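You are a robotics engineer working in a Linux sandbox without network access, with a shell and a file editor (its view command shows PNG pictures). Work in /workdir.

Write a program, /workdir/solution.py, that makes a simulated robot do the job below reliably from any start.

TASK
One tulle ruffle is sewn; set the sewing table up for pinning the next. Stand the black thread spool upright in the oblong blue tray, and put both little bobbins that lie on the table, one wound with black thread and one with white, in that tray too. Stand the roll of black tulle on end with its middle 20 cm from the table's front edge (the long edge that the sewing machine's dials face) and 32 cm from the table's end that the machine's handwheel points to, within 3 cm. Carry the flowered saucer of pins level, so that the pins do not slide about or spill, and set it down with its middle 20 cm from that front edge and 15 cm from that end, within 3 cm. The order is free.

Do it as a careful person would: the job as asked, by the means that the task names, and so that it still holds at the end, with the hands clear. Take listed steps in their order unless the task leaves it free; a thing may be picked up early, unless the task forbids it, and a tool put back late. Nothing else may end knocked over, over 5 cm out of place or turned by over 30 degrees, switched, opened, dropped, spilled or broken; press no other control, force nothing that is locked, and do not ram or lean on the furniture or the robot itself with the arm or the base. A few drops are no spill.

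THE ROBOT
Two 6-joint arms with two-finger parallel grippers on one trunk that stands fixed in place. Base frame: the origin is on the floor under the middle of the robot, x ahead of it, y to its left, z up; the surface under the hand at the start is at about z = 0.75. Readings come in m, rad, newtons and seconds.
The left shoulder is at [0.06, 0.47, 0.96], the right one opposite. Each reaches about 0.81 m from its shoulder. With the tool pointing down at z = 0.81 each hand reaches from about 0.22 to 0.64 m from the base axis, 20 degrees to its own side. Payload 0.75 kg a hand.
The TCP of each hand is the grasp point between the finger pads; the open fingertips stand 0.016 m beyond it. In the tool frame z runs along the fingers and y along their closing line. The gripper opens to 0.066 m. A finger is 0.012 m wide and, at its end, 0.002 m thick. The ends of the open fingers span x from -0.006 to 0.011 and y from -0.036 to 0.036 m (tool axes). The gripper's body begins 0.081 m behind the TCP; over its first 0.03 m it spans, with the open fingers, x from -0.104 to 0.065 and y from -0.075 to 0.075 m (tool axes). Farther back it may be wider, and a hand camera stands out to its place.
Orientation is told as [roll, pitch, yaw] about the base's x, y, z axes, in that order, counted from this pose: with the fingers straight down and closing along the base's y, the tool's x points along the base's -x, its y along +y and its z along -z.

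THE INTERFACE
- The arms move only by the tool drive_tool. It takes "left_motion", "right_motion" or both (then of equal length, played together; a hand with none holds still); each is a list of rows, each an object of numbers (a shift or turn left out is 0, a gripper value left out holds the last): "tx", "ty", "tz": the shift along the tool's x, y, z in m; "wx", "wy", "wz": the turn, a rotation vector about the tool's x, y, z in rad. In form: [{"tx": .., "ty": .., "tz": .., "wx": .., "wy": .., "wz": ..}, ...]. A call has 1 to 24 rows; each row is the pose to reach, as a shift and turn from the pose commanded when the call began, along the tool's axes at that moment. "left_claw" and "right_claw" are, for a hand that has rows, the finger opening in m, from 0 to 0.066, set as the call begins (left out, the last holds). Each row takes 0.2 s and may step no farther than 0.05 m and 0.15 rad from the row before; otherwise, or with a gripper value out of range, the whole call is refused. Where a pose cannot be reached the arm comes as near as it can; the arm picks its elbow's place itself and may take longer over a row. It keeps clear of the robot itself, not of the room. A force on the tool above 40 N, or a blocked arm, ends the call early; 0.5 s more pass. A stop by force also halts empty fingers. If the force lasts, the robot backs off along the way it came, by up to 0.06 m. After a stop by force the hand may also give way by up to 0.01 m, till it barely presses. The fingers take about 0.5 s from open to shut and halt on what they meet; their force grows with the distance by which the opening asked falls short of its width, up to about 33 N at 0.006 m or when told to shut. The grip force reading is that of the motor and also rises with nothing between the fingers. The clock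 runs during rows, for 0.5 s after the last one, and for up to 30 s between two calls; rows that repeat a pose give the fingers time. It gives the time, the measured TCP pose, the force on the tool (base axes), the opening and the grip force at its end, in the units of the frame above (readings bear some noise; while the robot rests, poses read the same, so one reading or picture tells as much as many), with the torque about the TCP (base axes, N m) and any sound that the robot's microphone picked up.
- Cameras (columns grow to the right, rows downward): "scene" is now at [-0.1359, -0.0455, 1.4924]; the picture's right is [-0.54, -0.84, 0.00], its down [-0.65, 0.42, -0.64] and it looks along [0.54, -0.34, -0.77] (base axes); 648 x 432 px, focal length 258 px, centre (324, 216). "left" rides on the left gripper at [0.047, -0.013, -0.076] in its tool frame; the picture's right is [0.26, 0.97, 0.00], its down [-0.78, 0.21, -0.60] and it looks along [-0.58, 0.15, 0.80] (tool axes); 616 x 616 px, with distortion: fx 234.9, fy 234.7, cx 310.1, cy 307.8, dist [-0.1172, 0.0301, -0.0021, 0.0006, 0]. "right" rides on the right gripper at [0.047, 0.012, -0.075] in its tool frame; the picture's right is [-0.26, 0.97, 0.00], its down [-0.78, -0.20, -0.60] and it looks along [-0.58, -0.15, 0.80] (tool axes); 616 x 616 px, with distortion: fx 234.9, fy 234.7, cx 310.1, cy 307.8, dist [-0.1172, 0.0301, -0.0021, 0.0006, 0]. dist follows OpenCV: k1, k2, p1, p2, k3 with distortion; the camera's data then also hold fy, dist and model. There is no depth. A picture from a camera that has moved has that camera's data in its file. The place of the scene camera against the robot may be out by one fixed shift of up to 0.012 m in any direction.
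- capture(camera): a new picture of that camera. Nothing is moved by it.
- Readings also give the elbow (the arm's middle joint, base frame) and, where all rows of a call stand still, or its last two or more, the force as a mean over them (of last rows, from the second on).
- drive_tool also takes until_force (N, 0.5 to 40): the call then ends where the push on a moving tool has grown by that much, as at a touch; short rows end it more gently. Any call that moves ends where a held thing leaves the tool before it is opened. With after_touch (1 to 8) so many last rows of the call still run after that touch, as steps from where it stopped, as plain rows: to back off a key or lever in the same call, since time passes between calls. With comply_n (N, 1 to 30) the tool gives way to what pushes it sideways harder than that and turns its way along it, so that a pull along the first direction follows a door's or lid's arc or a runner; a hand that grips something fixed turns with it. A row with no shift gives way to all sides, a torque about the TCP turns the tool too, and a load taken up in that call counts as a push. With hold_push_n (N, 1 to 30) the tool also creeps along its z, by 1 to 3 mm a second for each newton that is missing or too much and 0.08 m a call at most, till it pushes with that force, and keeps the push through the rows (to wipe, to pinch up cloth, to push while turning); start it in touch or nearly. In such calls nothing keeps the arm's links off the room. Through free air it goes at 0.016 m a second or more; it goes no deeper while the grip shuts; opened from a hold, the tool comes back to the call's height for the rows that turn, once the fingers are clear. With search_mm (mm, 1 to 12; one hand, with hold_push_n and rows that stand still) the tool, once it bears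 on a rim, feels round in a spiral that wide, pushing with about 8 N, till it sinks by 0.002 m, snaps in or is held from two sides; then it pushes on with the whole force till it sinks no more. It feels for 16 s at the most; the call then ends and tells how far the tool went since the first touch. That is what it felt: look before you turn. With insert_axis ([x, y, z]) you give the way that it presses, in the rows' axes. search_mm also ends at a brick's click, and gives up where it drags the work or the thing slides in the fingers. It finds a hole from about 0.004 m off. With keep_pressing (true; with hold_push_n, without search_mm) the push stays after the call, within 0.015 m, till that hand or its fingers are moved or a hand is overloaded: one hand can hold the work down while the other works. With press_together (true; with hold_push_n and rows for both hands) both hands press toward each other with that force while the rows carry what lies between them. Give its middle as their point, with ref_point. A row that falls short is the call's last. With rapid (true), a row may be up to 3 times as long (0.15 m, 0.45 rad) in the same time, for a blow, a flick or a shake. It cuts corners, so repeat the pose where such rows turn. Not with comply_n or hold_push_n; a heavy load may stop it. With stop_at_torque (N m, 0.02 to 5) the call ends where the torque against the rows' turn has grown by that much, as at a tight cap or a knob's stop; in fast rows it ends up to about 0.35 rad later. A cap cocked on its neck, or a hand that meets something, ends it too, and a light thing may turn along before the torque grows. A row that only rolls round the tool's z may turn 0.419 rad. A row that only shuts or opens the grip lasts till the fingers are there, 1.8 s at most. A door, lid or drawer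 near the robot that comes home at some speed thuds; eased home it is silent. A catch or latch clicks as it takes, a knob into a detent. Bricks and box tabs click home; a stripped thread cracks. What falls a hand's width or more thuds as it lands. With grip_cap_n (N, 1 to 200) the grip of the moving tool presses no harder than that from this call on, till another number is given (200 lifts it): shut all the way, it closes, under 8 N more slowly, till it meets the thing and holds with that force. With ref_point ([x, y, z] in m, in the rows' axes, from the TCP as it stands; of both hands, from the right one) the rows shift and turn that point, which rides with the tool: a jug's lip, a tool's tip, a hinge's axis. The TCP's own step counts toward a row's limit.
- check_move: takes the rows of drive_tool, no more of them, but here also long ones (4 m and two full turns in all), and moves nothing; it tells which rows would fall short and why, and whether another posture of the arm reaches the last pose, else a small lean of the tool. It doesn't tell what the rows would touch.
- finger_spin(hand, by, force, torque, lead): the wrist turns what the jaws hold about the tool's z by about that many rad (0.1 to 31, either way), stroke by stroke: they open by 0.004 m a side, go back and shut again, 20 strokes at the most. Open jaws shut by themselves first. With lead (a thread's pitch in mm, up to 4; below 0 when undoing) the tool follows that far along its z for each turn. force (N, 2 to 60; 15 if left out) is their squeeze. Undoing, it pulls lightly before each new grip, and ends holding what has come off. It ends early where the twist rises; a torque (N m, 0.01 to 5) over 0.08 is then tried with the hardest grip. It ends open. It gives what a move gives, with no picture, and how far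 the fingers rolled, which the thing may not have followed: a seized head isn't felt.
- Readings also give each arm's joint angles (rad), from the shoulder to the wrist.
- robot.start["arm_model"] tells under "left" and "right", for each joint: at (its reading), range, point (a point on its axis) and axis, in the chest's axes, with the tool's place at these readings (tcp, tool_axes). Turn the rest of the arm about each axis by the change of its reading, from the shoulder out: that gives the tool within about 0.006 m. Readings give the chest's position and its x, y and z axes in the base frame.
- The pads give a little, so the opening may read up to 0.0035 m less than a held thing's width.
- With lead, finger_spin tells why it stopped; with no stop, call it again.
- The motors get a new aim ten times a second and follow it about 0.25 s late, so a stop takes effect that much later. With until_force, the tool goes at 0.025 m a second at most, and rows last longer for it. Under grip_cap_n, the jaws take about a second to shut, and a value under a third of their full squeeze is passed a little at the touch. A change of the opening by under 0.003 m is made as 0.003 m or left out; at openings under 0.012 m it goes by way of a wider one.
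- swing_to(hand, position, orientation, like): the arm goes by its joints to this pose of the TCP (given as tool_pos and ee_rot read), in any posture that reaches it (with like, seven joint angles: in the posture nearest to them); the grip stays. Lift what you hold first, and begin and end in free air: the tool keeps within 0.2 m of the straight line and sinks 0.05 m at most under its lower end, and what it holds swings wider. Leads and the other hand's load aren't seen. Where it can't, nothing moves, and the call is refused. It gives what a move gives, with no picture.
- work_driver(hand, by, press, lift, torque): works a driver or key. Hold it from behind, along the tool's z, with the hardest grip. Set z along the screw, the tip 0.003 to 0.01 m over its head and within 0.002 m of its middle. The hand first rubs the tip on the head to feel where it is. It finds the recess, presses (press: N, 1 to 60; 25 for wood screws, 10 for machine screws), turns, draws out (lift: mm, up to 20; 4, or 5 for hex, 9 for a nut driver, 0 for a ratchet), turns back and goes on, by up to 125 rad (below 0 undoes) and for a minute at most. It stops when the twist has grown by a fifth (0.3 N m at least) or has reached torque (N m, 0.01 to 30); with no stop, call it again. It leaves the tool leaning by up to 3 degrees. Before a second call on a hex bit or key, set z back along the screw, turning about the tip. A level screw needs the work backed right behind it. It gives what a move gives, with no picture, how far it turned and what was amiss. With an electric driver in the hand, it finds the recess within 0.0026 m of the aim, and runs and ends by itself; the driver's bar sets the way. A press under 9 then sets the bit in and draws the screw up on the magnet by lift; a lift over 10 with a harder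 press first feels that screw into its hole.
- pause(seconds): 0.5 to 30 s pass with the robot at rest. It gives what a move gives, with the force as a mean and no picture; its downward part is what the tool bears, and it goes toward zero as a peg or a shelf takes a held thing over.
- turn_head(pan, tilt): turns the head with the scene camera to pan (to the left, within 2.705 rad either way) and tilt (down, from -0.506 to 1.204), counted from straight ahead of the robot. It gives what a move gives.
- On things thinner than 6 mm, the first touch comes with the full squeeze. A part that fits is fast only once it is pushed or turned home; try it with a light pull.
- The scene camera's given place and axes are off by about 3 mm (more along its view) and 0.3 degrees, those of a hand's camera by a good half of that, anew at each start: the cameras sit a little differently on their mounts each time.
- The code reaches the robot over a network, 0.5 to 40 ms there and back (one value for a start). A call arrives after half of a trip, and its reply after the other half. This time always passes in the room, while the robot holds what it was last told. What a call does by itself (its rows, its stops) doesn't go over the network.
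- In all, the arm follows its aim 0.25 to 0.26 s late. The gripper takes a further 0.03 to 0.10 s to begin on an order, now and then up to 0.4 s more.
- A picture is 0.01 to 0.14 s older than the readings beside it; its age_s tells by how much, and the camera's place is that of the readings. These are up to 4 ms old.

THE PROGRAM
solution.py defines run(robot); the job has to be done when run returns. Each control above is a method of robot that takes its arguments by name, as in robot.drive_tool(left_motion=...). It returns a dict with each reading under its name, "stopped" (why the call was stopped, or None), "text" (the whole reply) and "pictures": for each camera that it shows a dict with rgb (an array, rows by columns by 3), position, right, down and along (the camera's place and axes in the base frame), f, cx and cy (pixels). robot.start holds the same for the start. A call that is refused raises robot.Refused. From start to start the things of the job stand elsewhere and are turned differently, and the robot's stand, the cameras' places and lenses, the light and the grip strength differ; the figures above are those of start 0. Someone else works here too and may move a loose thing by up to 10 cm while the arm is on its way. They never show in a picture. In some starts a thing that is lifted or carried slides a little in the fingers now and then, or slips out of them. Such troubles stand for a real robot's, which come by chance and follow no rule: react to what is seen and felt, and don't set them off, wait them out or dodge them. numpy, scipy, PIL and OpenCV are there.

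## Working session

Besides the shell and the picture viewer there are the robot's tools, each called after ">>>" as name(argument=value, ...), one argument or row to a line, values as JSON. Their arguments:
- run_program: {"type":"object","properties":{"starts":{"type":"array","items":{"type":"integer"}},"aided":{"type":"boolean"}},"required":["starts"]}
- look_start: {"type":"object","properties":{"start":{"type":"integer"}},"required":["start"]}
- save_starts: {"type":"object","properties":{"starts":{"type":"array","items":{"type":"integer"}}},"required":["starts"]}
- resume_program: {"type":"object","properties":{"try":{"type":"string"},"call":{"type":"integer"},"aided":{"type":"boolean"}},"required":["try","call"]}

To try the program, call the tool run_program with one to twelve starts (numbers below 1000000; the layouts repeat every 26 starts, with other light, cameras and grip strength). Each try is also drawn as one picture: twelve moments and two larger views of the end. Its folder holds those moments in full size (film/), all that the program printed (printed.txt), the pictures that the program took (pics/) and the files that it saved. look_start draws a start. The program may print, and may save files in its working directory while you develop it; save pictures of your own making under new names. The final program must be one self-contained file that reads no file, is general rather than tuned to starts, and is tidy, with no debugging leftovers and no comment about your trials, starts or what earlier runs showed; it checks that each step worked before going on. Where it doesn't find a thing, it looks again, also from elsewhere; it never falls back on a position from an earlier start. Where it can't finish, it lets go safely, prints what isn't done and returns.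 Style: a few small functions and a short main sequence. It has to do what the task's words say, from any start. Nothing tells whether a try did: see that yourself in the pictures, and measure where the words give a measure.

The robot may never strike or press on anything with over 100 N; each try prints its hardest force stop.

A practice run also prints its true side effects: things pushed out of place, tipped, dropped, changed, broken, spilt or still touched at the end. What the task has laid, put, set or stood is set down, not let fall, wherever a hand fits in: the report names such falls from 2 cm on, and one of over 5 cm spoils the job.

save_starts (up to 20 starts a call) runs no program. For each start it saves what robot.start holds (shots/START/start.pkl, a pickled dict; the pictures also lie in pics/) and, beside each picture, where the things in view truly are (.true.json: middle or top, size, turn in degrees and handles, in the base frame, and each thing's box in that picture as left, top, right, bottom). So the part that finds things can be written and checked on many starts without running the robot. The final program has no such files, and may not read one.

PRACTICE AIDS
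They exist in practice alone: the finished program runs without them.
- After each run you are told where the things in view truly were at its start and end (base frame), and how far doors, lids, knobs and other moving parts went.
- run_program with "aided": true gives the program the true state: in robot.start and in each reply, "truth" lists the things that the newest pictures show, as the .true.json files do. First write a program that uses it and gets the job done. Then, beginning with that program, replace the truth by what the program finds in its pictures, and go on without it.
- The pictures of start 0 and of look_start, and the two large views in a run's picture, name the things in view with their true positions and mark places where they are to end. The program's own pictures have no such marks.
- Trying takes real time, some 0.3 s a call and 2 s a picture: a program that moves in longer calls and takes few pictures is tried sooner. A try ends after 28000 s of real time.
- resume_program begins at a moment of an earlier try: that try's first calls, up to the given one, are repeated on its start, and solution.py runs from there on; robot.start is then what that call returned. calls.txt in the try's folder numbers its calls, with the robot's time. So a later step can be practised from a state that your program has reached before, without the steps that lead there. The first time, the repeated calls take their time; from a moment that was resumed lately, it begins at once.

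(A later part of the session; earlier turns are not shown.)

```bash
cd /workdir; cat > summ.py <<'E'
import json,pickle,sys,numpy as np
for s in range(0,28):
    d=pickle.load(open(f'shots/{s}/start.pkl','rb'))
    T={}
    for c in ['scene','left','right']:
        for t in json.load(open(f'shots/{s}/pics/000_{c}.true.json'))['things']:
            k=(t['name'],tuple(t.get('centre',t.get('top'))))
            T[k]=t
    print('==',s,'L',d['left_tool_pos'],'R',d['right_tool_pos'],d['head pan, tilt'],np.round(d['pictures']['scene']['position'],3), d['pictures']['scene']['f'], d['chest position'])
    for k,t in sorted(T.items()):
        if k[0]=='bobbin tray' and 'top' in t: continue
        print('   ',k,t.get('size'),t.get('yaw'),t.get('tilt'))
E
python3 summ.py
```

```text
== 0 L [0.3537, 0.0086, 0.9536] R [0.3421, -0.4302, 1.0102] [-0.569, 0.878] [-0.136 -0.046  1.492] 258.0 [-0.0, 0.0, 0.9598]
    ('bobbin tray', (0.439, -0.02, 0.758)) [0.07, 0.11, 0.016] 34.0 0
    ('flowered saucer', (0.759, -0.386, 0.764)) [0.148, 0.148, 0.028] -89.0 0
    ('gathered tulle ruffle', (0.643, -0.08, 0.78)) None None None
    ('sewing table front strip', (0.36, 0.248, 0.75)) [1.56, 0.25] -90.0 None
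    ('thread spool', (0.33, 0.141, 0.777)) [0.027, 0.027, 0.055] -8.0 0
    ('thread spool', (0.41, 0.198, 0.777)) [0.027, 0.027, 0.055] -90.0 0
    ('tulle roll', (0.615, -0.394, 0.83)) [0.086, 0.084, 0.16] -14.0 0
    ('wound bobbin', (0.253, -0.046, 0.756)) [0.02, 0.02, 0.012] -179.0 0
    ('wound bobbin', (0.418, -0.25, 0.756)) [0.02, 0.02, 0.012] -112.0 0
== 1 L [0.2876, 0.0383, 1.0637] R [0.4551, -0.3236, 0.9922] [-0.442, 0.874] [-0.13  -0.036  1.493] 268.5 [-0.0001, -0.0, 0.9599]
    ('bobbin tray', (0.286, 0.046, 0.758)) [0.07, 0.11, 0.016] 16.0 0
    ('flowered saucer', (0.75, -0.312, 0.764)) [0.148, 0.148, 0.028] -27.0 0
    ('gathered tulle ruffle', (0.643, 0.02, 0.78)) None None None
    ('sewing table front strip', (0.36, 0.348, 0.75)) [1.56, 0.25] -90.0 None
    ('thread spool', (0.41, 0.298, 0.777)) [0.027, 0.027, 0.055] -90.0 0
    ('thread spool', (0.461, 0.172, 0.777)) [0.027, 0.027, 0.055] -129.0 0
    ('tulle roll', (0.585, -0.299, 0.83)) [0.086, 0.084, 0.16] -173.0 0
    ('wound bobbin', (0.406, 0.116, 0.756)) [0.02, 0.02, 0.012] 42.0 0
    ('wound bobbin', (0.425, 0.04, 0.756)) [0.02, 0.02, 0.012] -63.0 0
== 2 L [0.3531, 0.0156, 0.9536] R [0.3417, -0.3778, 0.9983] [-0.49, 0.916] [-0.135 -0.038  1.489] 243.1 [0.0, 0.0001, 0.96]
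    ('bobbin tray', (0.327, 0.0, 0.758)) [0.07, 0.11, 0.016] 88.0 0
    ('flowered saucer', (0.731, -0.278, 0.764)) [0.148, 0.148, 0.028] -90.0 0
    ('gathered tulle ruffle', (0.543, -0.03, 0.78)) None None None
    ('reverse lever', (0.776, 0.061, 0.976)) None None None
    ('sewing table front strip', (0.26, 0.298, 0.75)) [1.56, 0.25] -90.0 None
    ('speed slider', (0.78, 0.005, 0.959)) None None None
    ('start stop button', (0.782, 0.133, 0.973)) None None None
    ('stitch length dial', (0.773, -0.131, 0.971)) None None None
    ('stitch pattern dial', (0.772, -0.134, 0.873)) None None None
    ('thread spool', (0.304, 0.094, 0.777)) [0.027, 0.027, 0.055] 143.0 0
    ('thread spool', (0.31, 0.248, 0.777)) [0.027, 0.027, 0.055] -90.0 0
    ('tulle roll', (0.562, -0.309, 0.83)) [0.086, 0.084, 0.16] -97.0 0
    ('wound bobbin', (0.245, -0.02, 0.756)) [0.02, 0.02, 0.012] -165.0 0
    ('wound bobbin', (0.33, -0.108, 0.756)) [0.02, 0.02, 0.012] -171.0 0
== 3 L [0.2837, 0.0621, 1.0654] R [0.3702, -0.1944, 0.9829] [-0.257, 0.904] [-0.127 -0.021  1.49 ] 251.4 [-0.0001, -0.0002, 0.9599]
    ('bobbin tray', (0.286, 0.224, 0.758)) [0.07, 0.11, 0.016] -159.0 0
    ('flowered saucer', (0.707, -0.242, 0.764)) [0.148, 0.148, 0.028] 125.0 0
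    ('gathered tulle ruffle', (0.593, 0.07, 0.78)) None None None
    ('sewing table front strip', (0.31, 0.398, 0.75)) [1.56, 0.25] -90.0 None
    ('thread spool', (0.36, 0.348, 0.777)) [0.027, 0.027, 0.055] -90.0 0
    ('thread spool', (0.434, 0.188, 0.777)) [0.027, 0.027, 0.055] 101.0 0
    ('tulle roll', (0.531, -0.204, 0.83)) [0.086, 0.084, 0.16] 143.0 0
    ('wound bobbin', (0.26, 0.023, 0.756)) [0.02, 0.02, 0.012] 123.0 0
    ('wound bobbin', (0.372, -0.044, 0.756)) [0.02, 0.02, 0.012] 61.0 0
== 4 L [0.2874, 0.0389, 1.0629] R [0.4096, -0.3504, 0.9925] [-0.218, 0.93] [-0.128 -0.018  1.488] 243.7 [-0.0001, 0.0001, 0.96]
    ('bobbin tray', (0.284, 0.045, 0.758)) [0.07, 0.11, 0.016] -10.0 0
    ('flowered saucer', (0.752, -0.289, 0.764)) [0.148, 0.148, 0.028] -93.0 0
    ('gathered tulle ruffle', (0.593, -0.03, 0.78)) None None None
    ('sewing table front strip', (0.31, 0.298, 0.75)) [1.56, 0.25] -90.0 None
    ('thread spool', (0.313, 0.188, 0.777)) [0.027, 0.027, 0.055] 22.0 0
    ('thread spool', (0.36, 0.248, 0.777)) [0.027, 0.027, 0.055] -90.0 0
    ('tulle roll', (0.609, -0.298, 0.83)) [0.086, 0.084, 0.16] -76.0 0
    ('wound bobbin', (0.369, 0.03, 0.756)) [0.02, 0.02, 0.012] 177.0 0
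    ('wound bobbin', (0.419, -0.204, 0.756)) [0.02, 0.02, 0.012] 2.0 0
== 5 L [0.3471, 0.0674, 0.9786] R [0.3197, -0.1529, 1.0614] [-0.021, 0.843] [-0.12  -0.002  1.495] 283.3 [0.0001, -0.0002, 0.96]
    ('bobbin tray', (0.322, 0.211, 0.758)) [0.07, 0.11, 0.016] 7.0 0
    ('flowered saucer', (0.7, -0.288, 0.764)) [0.148, 0.148, 0.028] -34.0 0
    ('gathered tulle ruffle', (0.593, 0.07, 0.78)) None None None
    ('sewing table front strip', (0.31, 0.398, 0.75)) [1.56, 0.25] -90.0 None
    ('thread spool', (0.36, 0.348, 0.777)) [0.027, 0.027, 0.055] -90.0 0
    ('thread spool', (0.435, 0.217, 0.777)) [0.027, 0.027, 0.055] -161.0 0
    ('tulle roll', (0.54, -0.24, 0.83)) [0.086, 0.084, 0.16] -90.0 0
    ('wound bobbin', (0.26, 0.057, 0.756)) [0.02, 0.02, 0.012] -80.0 0
    ('wound bobbin', (0.277, 0.014, 0.756)) [0.02, 0.02, 0.012] 127.0 0
== 6 L [0.353, -0.0212, 0.9538] R [0.3746, -0.3992, 0.9887] [-0.155, 0.969] [-0.13  -0.012  1.485] 308.2 [-0.0, -0.0, 0.9599]
    ('bobbin tray', (0.432, -0.001, 0.758)) [0.07, 0.11, 0.016] -21.0 0
    ('flowered saucer', (0.748, -0.348, 0.764)) [0.148, 0.148, 0.028] -104.0 0
    ('gathered tulle ruffle', (0.643, -0.079, 0.78)) None None None
    ('sewing table front strip', (0.36, 0.248, 0.75)) [1.56, 0.25] -90.0 None
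    ('thread spool', (0.41, 0.198, 0.777)) [0.027, 0.027, 0.055] -90.0 0
    ('thread spool', (0.478, 0.181, 0.777)) [0.027, 0.027, 0.055] -2.0 0
    ('tulle roll', (0.571, -0.396, 0.83)) [0.086, 0.084, 0.16] -102.0 0
    ('wound bobbin', (0.247, -0.093, 0.756)) [0.02, 0.02, 0.012] -46.0 0
    ('wound bobbin', (0.414, -0.216, 0.756)) [0.02, 0.02, 0.012] -104.0 0
== 7 L [0.2822, 0.0685, 1.0479] R [0.4281, -0.3764, 1.0545] [-0.178, 1.044] [-0.135 -0.013  1.48 ] 278.7 [-0.0001, -0.0001, 0.9602]
    ('bobbin tray', (0.37, 0.068, 0.758)) [0.07, 0.11, 0.016] -90.0 0
    ('flowered saucer', (0.709, -0.284, 0.764)) [0.148, 0.148, 0.028] -106.0 0
    ('gathered tulle ruffle', (0.593, 0.02, 0.78)) None None None
    ('sewing table front strip', (0.31, 0.348, 0.75)) [1.56, 0.25] -90.0 None
    ('thread spool', (0.36, 0.298, 0.777)) [0.027, 0.027, 0.055] -90.0 0
    ('thread spool', (0.404, 0.234, 0.777)) [0.027, 0.027, 0.055] 5.0 0
    ('tulle roll', (0.531, -0.308, 0.83)) [0.086, 0.084, 0.16] -94.0 0
    ('wound bobbin', (0.227, -0.028, 0.756)) [0.02, 0.02, 0.012] -133.0 0
    ('wound bobbin', (0.406, 0.129, 0.756)) [0.02, 0.02, 0.012] -26.0 0
== 8 L [0.3511, 0.0446, 1.008] R [0.4196, -0.2616, 1.0111] [-0.016, 0.906] [-1.24e-01 -1.00e-03  1.49e+00] 253.1 [0.0001, 0.0001, 0.9601]
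    ('bobbin tray', (0.371, 0.033, 0.758)) [0.07, 0.11, 0.016] -4.0 0
    ('flowered saucer', (0.716, -0.271, 0.764)) [0.148, 0.148, 0.028] -68.0 0
    ('gathered tulle ruffle', (0.593, 0.02, 0.78)) None None None
    ('sewing table front strip', (0.31, 0.348, 0.75)) [1.56, 0.25] -90.0 None
    ('stitch length dial', (0.823, -0.081, 0.971)) None None None
    ('thread spool', (0.325, 0.146, 0.777)) [0.027, 0.027, 0.055] -12.0 0
    ('thread spool', (0.36, 0.298, 0.777)) [0.027, 0.027, 0.055] -90.0 0
    ('tulle roll', (0.535, -0.3, 0.83)) [0.086, 0.084, 0.16] 131.0 0
    ('wound bobbin', (0.262, 0.094, 0.756)) [0.02, 0.02, 0.012] -177.0 0
    ('wound bobbin', (0.444, -0.085, 0.756)) [0.02, 0.02, 0.012] -156.0 0
== 9 L [0.3533, 0.0251, 1.0051] R [0.3757, -0.309, 1.0429] [0.023, 0.977] [-0.129  0.002  1.484] 252.5 [0.0001, -0.0001, 0.9599]
    ('bobbin tray', (0.256, 0.07, 0.758)) [0.07, 0.11, 0.016] -5.0 0
    ('flowered saucer', (0.664, -0.264, 0.764)) [0.148, 0.148, 0.028] -85.0 0
    ('gathered tulle ruffle', (0.543, 0.02, 0.78)) None None None
    ('reverse lever', (0.776, 0.111, 0.976)) None None None
    ('sewing table front strip', (0.26, 0.348, 0.75)) [1.56, 0.25] -90.0 None
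    ('speed slider', (0.78, 0.055, 0.959)) None None None
    ('stitch length dial', (0.773, -0.081, 0.971)) None None None
    ('thread spool', (0.31, 0.298, 0.777)) [0.027, 0.027, 0.055] -90.0 0
    ('thread spool', (0.352, 0.184, 0.777)) [0.027, 0.027, 0.055] -130.0 0
    ('tulle roll', (0.482, -0.276, 0.83)) [0.086, 0.084, 0.16] -134.0 0
    ('wound bobbin', (0.226, -0.08, 0.756)) [0.02, 0.02, 0.012] -151.0 0
    ('wound bobbin', (0.326, 0.001, 0.756)) [0.02, 0.02, 0.012] 84.0 0
== 10 L [0.3503, 0.05, 0.9845] R [0.3389, -0.2457, 1.052] [-0.513, 0.953] [-0.138 -0.039  1.486] 242.6 [-0.0001, 0.0001, 0.96]
    ('bobbin tray', (0.254, 0.097, 0.758)) [0.07, 0.11, 0.016] 155.0 0
    ('flowered saucer', (0.713, -0.314, 0.764)) [0.148, 0.148, 0.028] 43.0 0
    ('gathered tulle ruffle', (0.593, 0.02, 0.78)) None None None
    ('sewing table front strip', (0.31, 0.348, 0.75)) [1.56, 0.25] -90.0 None
    ('thread spool', (0.345, 0.177, 0.777)) [0.027, 0.027, 0.055] 57.0 0
    ('thread spool', (0.36, 0.298, 0.777)) [0.027, 0.027, 0.055] -90.0 0
    ('tulle roll', (0.544, -0.27, 0.83)) [0.086, 0.084, 0.16] -107.0 0
    ('wound bobbin', (0.259, -0.069, 0.756)) [0.02, 0.02, 0.012] -140.0 0
    ('wound bobbin', (0.385, -0.115, 0.756)) [0.02, 0.02, 0.012] -100.0 0
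== 11 L [0.3336, 0.1194, 1.0478] R [0.3502, -0.2281, 0.9855] [-0.401, 0.78] [-0.124 -0.035  1.501] 251.2 [-0.0001, -0.0, 0.9601]
    ('bobbin tray', (0.384, 0.165, 0.758)) [0.07, 0.11, 0.016] -95.0 0
    ('flowered saucer', (0.714, -0.304, 0.764)) [0.148, 0.148, 0.028] 67.0 0
    ('gathered tulle ruffle', (0.593, 0.07, 0.78)) None None None
    ('sewing table front strip', (0.31, 0.398, 0.75)) [1.56, 0.25] -90.0 None
    ('thread spool', (0.299, 0.188, 0.777)) [0.027, 0.027, 0.055] -94.0 0
    ('thread spool', (0.36, 0.348, 0.777)) [0.027, 0.027, 0.055] -90.0 0
    ('tulle roll', (0.526, -0.225, 0.83)) [0.086, 0.084, 0.16] 91.0 0
    ('wound bobbin', (0.252, 0.099, 0.756)) [0.02, 0.02, 0.012] -132.0 0
    ('wound bobbin', (0.337, -0.061, 0.756)) [0.02, 0.02, 0.012] 90.0 0
== 12 L [0.3438, 0.0849, 1.0249] R [0.4293, -0.2595, 1.0162] [-0.244, 1.009] [-0.134 -0.018  1.482] 277.3 [0.0002, -0.0002, 0.9597]
    ('bobbin tray', (0.267, 0.086, 0.758)) [0.07, 0.11, 0.016] -12.0 0
    ('flowered saucer', (0.717, -0.309, 0.764)) [0.148, 0.148, 0.028] -50.0 0
    ('gathered tulle ruffle', (0.593, 0.02, 0.78)) None None None
    ('sewing table front strip', (0.31, 0.348, 0.75)) [1.56, 0.25] -90.0 None
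    ('stitch length dial', (0.823, -0.081, 0.971)) None None None
    ('thread spool', (0.36, 0.298, 0.777)) [0.027, 0.027, 0.055] -90.0 0
    ('thread spool', (0.423, 0.261, 0.777)) [0.027, 0.027, 0.055] 139.0 0
    ('tulle roll', (0.529, -0.253, 0.83)) [0.086, 0.084, 0.16] -47.0 0
    ('wound bobbin', (0.373, 0.006, 0.756)) [0.02, 0.02, 0.012] 143.0 0
    ('wound bobbin', (0.433, -0.044, 0.756)) [0.02, 0.02, 0.012] -72.0 0
== 13 L [0.2859, 0.0473, 1.0447] R [0.3546, -0.221, 0.9887] [-0.246, 0.916] [-0.128 -0.02   1.489] 243.7 [0.0, 0.0, 0.9601]
    ('bobbin tray', (0.359, 0.075, 0.758)) [0.07, 0.11, 0.016] 14.0 0
    ('flowered saucer', (0.71, -0.277, 0.764)) [0.148, 0.148, 0.028] -135.0 0
    ('gathered tulle ruffle', (0.593, 0.07, 0.78)) None None None
    ('sewing table front strip', (0.31, 0.398, 0.75)) [1.56, 0.25] -90.0 None
    ('thread spool', (0.359, 0.196, 0.777)) [0.027, 0.027, 0.055] -61.0 0
    ('thread spool', (0.36, 0.348, 0.777)) [0.027, 0.027, 0.055] -90.0 0
    ('tulle roll', (0.531, -0.212, 0.83)) [0.086, 0.084, 0.16] -15.0 0
    ('wound bobbin', (0.243, 0.04, 0.756)) [0.02, 0.02, 0.012] 129.0 0
    ('wound bobbin', (0.379, -0.091, 0.756)) [0.02, 0.02, 0.012] 79.0 0
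== 14 L [0.3488, 0.0589, 1.0185] R [0.3899, -0.2708, 0.9869] [-0.393, 0.871] [-0.129 -0.032  1.493] 278.4 [-0.0002, -0.0001, 0.9599]
    ('bobbin tray', (0.273, 0.05, 0.758)) [0.07, 0.11, 0.016] 19.0 0
    ('flowered saucer', (0.706, -0.329, 0.764)) [0.148, 0.148, 0.028] 53.0 0
    ('gathered tulle ruffle', (0.593, 0.02, 0.78)) None None None
    ('sewing table front strip', (0.31, 0.348, 0.75)) [1.56, 0.25] -90.0 None
    ('thread spool', (0.302, 0.221, 0.777)) [0.027, 0.027, 0.055] -179.0 0
    ('thread spool', (0.36, 0.298, 0.777)) [0.027, 0.027, 0.055] -90.0 0
    ('tulle roll', (0.534, -0.247, 0.83)) [0.086, 0.084, 0.16] -93.0 0
    ('wound bobbin', (0.394, -0.052, 0.756)) [0.02, 0.02, 0.012] 63.0 0
    ('wound bobbin', (0.441, -0.007, 0.756)) [0.02, 0.02, 0.012] -107.0 0
== 15 L [0.3537, 0.0042, 0.9543] R [0.3341, -0.2927, 1.0358] [-0.026, 0.843] [-0.12  -0.002  1.496] 262.5 [0.0, -0.0001, 0.96]
    ('bobbin tray', (0.27, 0.076, 0.758)) [0.07, 0.11, 0.016] -105.0 0
    ('flowered saucer', (0.731, -0.345, 0.764)) [0.148, 0.148, 0.028] 13.0 0
    ('gathered tulle ruffle', (0.593, 0.02, 0.78)) None None None
    ('sewing table front strip', (0.31, 0.348, 0.75)) [1.56, 0.25] -90.0 None
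    ('thread spool', (0.287, 0.18, 0.777)) [0.027, 0.027, 0.055] 163.0 0
    ('thread spool', (0.36, 0.298, 0.777)) [0.027, 0.027, 0.055] -90.0 0
    ('tulle roll', (0.531, -0.277, 0.83)) [0.086, 0.084, 0.16] 138.0 0
    ('wound bobbin', (0.308, -0.147, 0.756)) [0.02, 0.02, 0.012] -101.0 0
    ('wound bobbin', (0.385, -0.128, 0.756)) [0.02, 0.02, 0.012] -153.0 0
== 16 L [0.3477, 0.067, 0.9838] R [0.4253, -0.2403, 0.9854] [-0.471, 0.803] [-0.128 -0.04   1.499] 279.0 [-0.0, -0.0001, 0.9602]
    ('bobbin tray', (0.339, 0.084, 0.758)) [0.07, 0.11, 0.016] -93.0 0
    ('flowered saucer', (0.731, -0.228, 0.764)) [0.148, 0.148, 0.028] -90.0 0
    ('gathered tulle ruffle', (0.543, 0.02, 0.78)) None None None
    ('handwheel', (0.852, -0.165, 0.964)) None None None
    ('power switch', (0.808, -0.154, 0.861)) None None None
    ('reverse lever', (0.776, 0.111, 0.976)) None None None
    ('sewing table front strip', (0.26, 0.348, 0.75)) [1.56, 0.25] -90.0 None
    ('speed slider', (0.78, 0.055, 0.959)) None None None
    ('stitch length dial', (0.773, -0.081, 0.971)) None None None
    ('stitch pattern dial', (0.772, -0.084, 0.873)) None None None
    ('thread spool', (0.31, 0.298, 0.777)) [0.027, 0.027, 0.055] -90.0 0
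    ('thread spool', (0.339, 0.185, 0.777)) [0.027, 0.027, 0.055] 56.0 0
    ('tulle roll', (0.53, -0.294, 0.83)) [0.086, 0.084, 0.16] 30.0 0
    ('wound bobbin', (0.226, 0.08, 0.756)) [0.02, 0.02, 0.012] 5.0 0
    ('wound bobbin', (0.304, -0.006, 0.756)) [0.02, 0.02, 0.012] 176.0 0
== 17 L [0.3398, 0.0983, 1.0079] R [0.3662, -0.2012, 1.0417] [-0.002, 0.827] [-0.12  -0.     1.497] 308.7 [-0.0001, 0.0, 0.96]
    ('bobbin tray', (0.282, 0.16, 0.758)) [0.07, 0.11, 0.016] 46.0 0
    ('flowered saucer', (0.679, -0.225, 0.764)) [0.148, 0.148, 0.028] -88.0 0
    ('gathered tulle ruffle', (0.543, 0.07, 0.78)) None None None
    ('reverse lever', (0.776, 0.161, 0.976)) None None None
    ('sewing table front strip', (0.26, 0.398, 0.75)) [1.56, 0.25] -90.0 None
    ('speed slider', (0.78, 0.105, 0.959)) None None None
    ('stitch length dial', (0.773, -0.031, 0.971)) None None None
    ('thread spool', (0.258, 0.291, 0.777)) [0.027, 0.027, 0.055] 118.0 0
    ('thread spool', (0.31, 0.348, 0.777)) [0.027, 0.027, 0.055] -90.0 0
    ('tulle roll', (0.528, -0.244, 0.83)) [0.086, 0.084, 0.16] -106.0 0
    ('wound bobbin', (0.31, -0.022, 0.756)) [0.02, 0.02, 0.012] 25.0 0
    ('wound bobbin', (0.369, -0.08, 0.756)) [0.02, 0.02, 0.012] -136.0 0
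== 18 L [0.2897, 0.0183, 1.0352] R [0.3625, -0.272, 0.9811] [-0.079, 1.03] [-0.133 -0.006  1.48 ] 276.9 [-0.0002, -0.0, 0.9601]
    ('bobbin tray', (0.317, 0.129, 0.758)) [0.07, 0.11, 0.016] 171.0 0
    ('flowered saucer', (0.667, -0.306, 0.764)) [0.148, 0.148, 0.028] -133.0 0
    ('gathered tulle ruffle', (0.543, 0.02, 0.78)) None None None
    ('sewing table front strip', (0.26, 0.348, 0.75)) [1.56, 0.25] -90.0 None
    ('thread spool', (0.236, 0.154, 0.777)) [0.027, 0.027, 0.055] 51.0 0
    ('thread spool', (0.31, 0.298, 0.777)) [0.027, 0.027, 0.055] -90.0 0
    ('tulle roll', (0.476, -0.264, 0.83)) [0.086, 0.084, 0.16] 146.0 0
    ('wound bobbin', (0.231, -0.02, 0.756)) [0.02, 0.02, 0.012] 120.0 0
    ('wound bobbin', (0.237, 0.092, 0.756)) [0.02, 0.02, 0.012] -37.0 0
== 19 L [0.3536, -0.0061, 0.9526] R [0.338, -0.3711, 0.9906] [-0.25, 1.035] [-0.136 -0.018  1.48 ] 258.8 [-0.0002, 0.0002, 0.96]
    ('bobbin tray', (0.328, 0.026, 0.758)) [0.07, 0.11, 0.016] -110.0 0
    ('flowered saucer', (0.731, -0.278, 0.764)) [0.148, 0.148, 0.028] -90.0 0
    ('gathered tulle ruffle', (0.543, -0.03, 0.78)) None None None
    ('reverse lever', (0.776, 0.061, 0.976)) None None None
    ('sewing table front strip', (0.26, 0.298, 0.75)) [1.56, 0.25] -90.0 None
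    ('speed slider', (0.78, 0.005, 0.959)) None None None
    ('stitch length dial', (0.773, -0.131, 0.971)) None None None
    ('stitch pattern dial', (0.772, -0.134, 0.873)) None None None
    ('thread spool', (0.269, 0.107, 0.777)) [0.027, 0.027, 0.055] -7.0 0
    ('thread spool', (0.31, 0.248, 0.777)) [0.027, 0.027, 0.055] -90.0 0
    ('tulle roll', (0.57, -0.304, 0.83)) [0.086, 0.084, 0.16] -115.0 0
    ('wound bobbin', (0.258, -0.178, 0.756)) [0.02, 0.02, 0.012] -139.0 0
    ('wound bobbin', (0.38, -0.081, 0.756)) [0.02, 0.02, 0.012] 70.0 0
== 20 L [0.3388, 0.1032, 0.9826] R [0.3904, -0.2959, 1.0446] [-0.127, 0.871] [-0.123 -0.011  1.493] 292.6 [-0.0001, 0.0001, 0.9601]
    ('bobbin tray', (0.268, 0.146, 0.758)) [0.07, 0.11, 0.016] 55.0 0
    ('flowered saucer', (0.718, -0.276, 0.764)) [0.148, 0.148, 0.028] 53.0 0
    ('gathered tulle ruffle', (0.593, 0.07, 0.78)) None None None
    ('sewing table front strip', (0.31, 0.398, 0.75)) [1.56, 0.25] -90.0 None
    ('thread spool', (0.36, 0.348, 0.777)) [0.027, 0.027, 0.055] -90.0 0
    ('thread spool', (0.361, 0.282, 0.777)) [0.027, 0.027, 0.055] -163.0 0
    ('tulle roll', (0.539, -0.223, 0.83)) [0.086, 0.084, 0.16] -105.0 0
    ('wound bobbin', (0.327, -0.021, 0.756)) [0.02, 0.02, 0.012] -56.0 0
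    ('wound bobbin', (0.37, -0.021, 0.756)) [0.02, 0.02, 0.012] 113.0 0
== 21 L [0.3491, 0.0614, 1.0328] R [0.4475, -0.3664, 1.0508] [-0.164, 1.011] [-0.133 -0.012  1.482] 274.0 [0.0002, 0.0, 0.96]
    ('bobbin tray', (0.278, 0.058, 0.758)) [0.07, 0.11, 0.016] -95.0 0
    ('bobbin winder', (0.817, -0.112, 1.029)) None None None
    ('flowered saucer', (0.731, -0.228, 0.764)) [0.148, 0.148, 0.028] -90.0 0
    ('gathered tulle ruffle', (0.543, 0.02, 0.78)) None None None
    ('oil bottle cap', (0.851, -0.319, 0.883)) [0.014, 0.014, 0.015] -148.0 0
    ('reverse lever', (0.776, 0.111, 0.976)) None None None
    ('sewing table front strip', (0.26, 0.348, 0.75)) [1.56, 0.25] -90.0 None
    ('speed slider', (0.78, 0.055, 0.959)) None None None
    ('starch spray trigger', (0.852, -0.361, 0.94)) None None None
    ('stitch length dial', (0.773, -0.081, 0.971)) None None None
    ('thread spool', (0.275, 0.16, 0.777)) [0.027, 0.027, 0.055] -129.0 0
    ('thread spool', (0.31, 0.298, 0.777)) [0.027, 0.027, 0.055] -90.0 0
    ('tulle roll', (0.561, -0.295, 0.83)) [0.086, 0.084, 0.16] -43.0 0
    ('wound bobbin', (0.27, -0.079, 0.756)) [0.02, 0.02, 0.012] -2.0 0
    ('wound bobbin', (0.291, -0.013, 0.756)) [0.02, 0.02, 0.012] 177.0 0
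== 22 L [0.2811, 0.0728, 1.0816] R [0.322, -0.1473, 1.0556] [-0.305, 0.859] [-0.125 -0.026  1.494] 311.1 [0.0001, 0.0, 0.9602]
    ('bobbin tray', (0.36, 0.14, 0.758)) [0.07, 0.11, 0.016] -62.0 0
    ('flowered saucer', (0.723, -0.244, 0.764)) [0.148, 0.148, 0.028] 97.0 0
    ('gathered tulle ruffle', (0.593, 0.07, 0.78)) None None None
    ('sewing table front strip', (0.31, 0.398, 0.75)) [1.56, 0.25] -90.0 None
    ('thread spool', (0.36, 0.348, 0.777)) [0.027, 0.027, 0.055] -90.0 0
    ('thread spool', (0.403, 0.283, 0.777)) [0.027, 0.027, 0.055] 12.0 0
    ('tulle roll', (0.561, -0.244, 0.83)) [0.086, 0.084, 0.16] -62.0 0
    ('wound bobbin', (0.252, 0.105, 0.756)) [0.02, 0.02, 0.012] -23.0 0
    ('wound bobbin', (0.434, -0.042, 0.756)) [0.02, 0.02, 0.012] -171.0 0
== 23 L [0.3534, 0.0109, 0.9529] R [0.3469, -0.3223, 1.0493] [-0.047, 0.84] [-0.12  -0.004  1.496] 294.7 [-0.0001, -0.0001, 0.96]
    ('bobbin tray', (0.36, 0.036, 0.758)) [0.07, 0.11, 0.016] 90.0 0
    ('flowered saucer', (0.727, -0.341, 0.764)) [0.148, 0.148, 0.028] -168.0 0
    ('gathered tulle ruffle', (0.593, -0.03, 0.78)) None None None
    ('sewing table front strip', (0.31, 0.298, 0.75)) [1.56, 0.25] -90.0 None
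    ('thread spool', (0.36, 0.248, 0.777)) [0.027, 0.027, 0.055] -90.0 0
    ('thread spool', (0.433, 0.193, 0.777)) [0.027, 0.027, 0.055] 14.0 0
    ('tulle roll', (0.526, -0.355, 0.83)) [0.086, 0.084, 0.16] 116.0 0
    ('wound bobbin', (0.353, -0.195, 0.756)) [0.02, 0.02, 0.012] 108.0 0
    ('wound bobbin', (0.375, -0.038, 0.756)) [0.02, 0.02, 0.012] -171.0 0
== 24 L [0.3539, 0.0034, 0.9528] R [0.3664, -0.4321, 1.037] [-0.26, 0.894] [-0.126 -0.021  1.491] 244.7 [0.0, -0.0002, 0.9599]
    ('bobbin tray', (0.289, 0.027, 0.758)) [0.07, 0.11, 0.016] 145.0 0
    ('flowered saucer', (0.734, -0.347, 0.764)) [0.148, 0.148, 0.028] 170.0 0
    ('gathered tulle ruffle', (0.593, -0.03, 0.78)) None None None
    ('sewing table front strip', (0.31, 0.298, 0.75)) [1.56, 0.25] -90.0 None
    ('thread spool', (0.36, 0.248, 0.777)) [0.027, 0.027, 0.055] -90.0 0
    ('thread spool', (0.39, 0.138, 0.777)) [0.027, 0.027, 0.055] 117.0 0
    ('tulle roll', (0.553, -0.303, 0.83)) [0.086, 0.084, 0.16] -126.0 0
    ('wound bobbin', (0.268, -0.144, 0.756)) [0.02, 0.02, 0.012] 26.0 0
    ('wound bobbin', (0.355, -0.145, 0.756)) [0.02, 0.02, 0.012] 158.0 0
== 25 L [0.3534, -0.0124, 0.9527] R [0.3596, -0.3403, 1.0211] [-0.55, 1.035] [-0.144 -0.038  1.48 ] 315.9 [-0.0, 0.0001, 0.9601]
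    ('bobbin tray', (0.34, 0.04, 0.758)) [0.07, 0.11, 0.016] -22.0 0
    ('flowered saucer', (0.671, -0.364, 0.764)) [0.148, 0.148, 0.028] 126.0 0
    ('gathered tulle ruffle', (0.543, -0.029, 0.78)) None None None
    ('reverse lever', (0.776, 0.061, 0.976)) None None None
    ('sewing table front strip', (0.26, 0.298, 0.75)) [1.56, 0.25] -90.0 None
    ('speed slider', (0.78, 0.005, 0.959)) None None None
    ('stitch length dial', (0.773, -0.131, 0.971)) None None None
    ('stitch pattern dial', (0.772, -0.134, 0.873)) None None None
    ('thread spool', (0.226, 0.082, 0.777)) [0.027, 0.027, 0.055] -45.0 0
    ('thread spool', (0.31, 0.248, 0.777)) [0.027, 0.027, 0.055] -90.0 0
    ('tulle roll', (0.49, -0.326, 0.83)) [0.086, 0.084, 0.16] 131.0 0
    ('wound bobbin', (0.23, -0.153, 0.756)) [0.02, 0.02, 0.012] -154.0 0
== 26 L [0.2902, -0.0024, 1.0398] R [0.393, -0.3772, 1.0195] [-0.342, 0.925] [-0.13  -0.027  1.488] 264.9 [0.0001, -0.0001, 0.96]
    ('bobbin tray', (0.439, -0.02, 0.758)) [0.07, 0.11, 0.016] 34.0 0
    ('flowered saucer', (0.759, -0.386, 0.764)) [0.148, 0.148, 0.028] -89.0 0
    ('gathered tulle ruffle', (0.643, -0.079, 0.78)) None None None
    ('sewing table front strip', (0.36, 0.248, 0.75)) [1.56, 0.25] -90.0 None
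    ('thread spool', (0.33, 0.141, 0.777)) [0.027, 0.027, 0.055] -8.0 0
    ('thread spool', (0.41, 0.198, 0.777)) [0.027, 0.027, 0.055] -90.0 0
    ('tulle roll', (0.615, -0.394, 0.83)) [0.086, 0.084, 0.16] -14.0 0
    ('wound bobbin', (0.253, -0.046, 0.756)) [0.02, 0.02, 0.012] -179.0 0
    ('wound bobbin', (0.418, -0.25, 0.756)) [0.02, 0.02, 0.012] -112.0 0
== 27 L [0.3452, 0.0796, 0.9929] R [0.3364, -0.2491, 1.0452] [-0.382, 0.803] [-0.125 -0.033  1.499] 281.6 [0.0001, 0.0, 0.9602]
    ('bobbin tray', (0.286, 0.046, 0.758)) [0.07, 0.11, 0.016] 16.0 0
    ('flowered saucer', (0.75, -0.312, 0.764)) [0.148, 0.148, 0.028] -27.0 0
    ('gathered tulle ruffle', (0.643, 0.02, 0.78)) None None None
    ('sewing table front strip', (0.36, 0.348, 0.75)) [1.56, 0.25] -90.0 None
    ('thread spool', (0.41, 0.298, 0.777)) [0.027, 0.027, 0.055] -90.0 0
    ('thread spool', (0.461, 0.172, 0.777)) [0.027, 0.027, 0.055] -129.0 0
    ('tulle roll', (0.585, -0.299, 0.83)) [0.086, 0.084, 0.16] -173.0 0
    ('wound bobbin', (0.406, 0.116, 0.756)) [0.02, 0.02, 0.012] 42.0 0
    ('wound bobbin', (0.425, 0.04, 0.756)) [0.02, 0.02, 0.012] -63.0 0
```

```bash
cd /workdir; mkdir -p v; cat > mont.py <<'E'
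import cv2,sys,numpy as np
def mont(files,out,cols,scale=1.0,labels=None):
    ims=[cv2.imread(f) if isinstance(f,str) else f for f in files]
    ims=[cv2.resize(i,None,fx=scale,fy=scale,interpolation=cv2.INTER_AREA if scale<1 else cv2.INTER_CUBIC) for i in ims]
    h=max(i.shape[0] for i in ims);w=max(i.shape[1] for i in ims)
    rows=(len(ims)+cols-1)//cols
    M=np.zeros((rows*h,cols*w,3),np.uint8)
    for k,i in enumerate(ims):
        i=i.copy()
        if labels: cv2.putText(i,str(labels[k]),(4,16),0,0.5,(0,255,255),1)
        M[k//cols*h:k//cols*h+i.shape[0],k%cols*w:k%cols*w+i.shape[1]]=i
    cv2.imwrite(out,M)
if __name__=='__main__':
    mont(sys.argv[4:],sys.argv[1],int(sys.argv[2]),float(sys.argv[3]),[f.split('/')[-1] if 'shots' not in f else f for f in sys.argv[4:]])
E
python3 mont.py v/a.png 3 1 shots/{0,1,2,3,4,5,6,7,8}/pics/000_scene.png; python3 mont.py v/b.png 3 1 shots/{1,2,16,21,7,9}/pics/000_right.png
```

```text
(no output)
```

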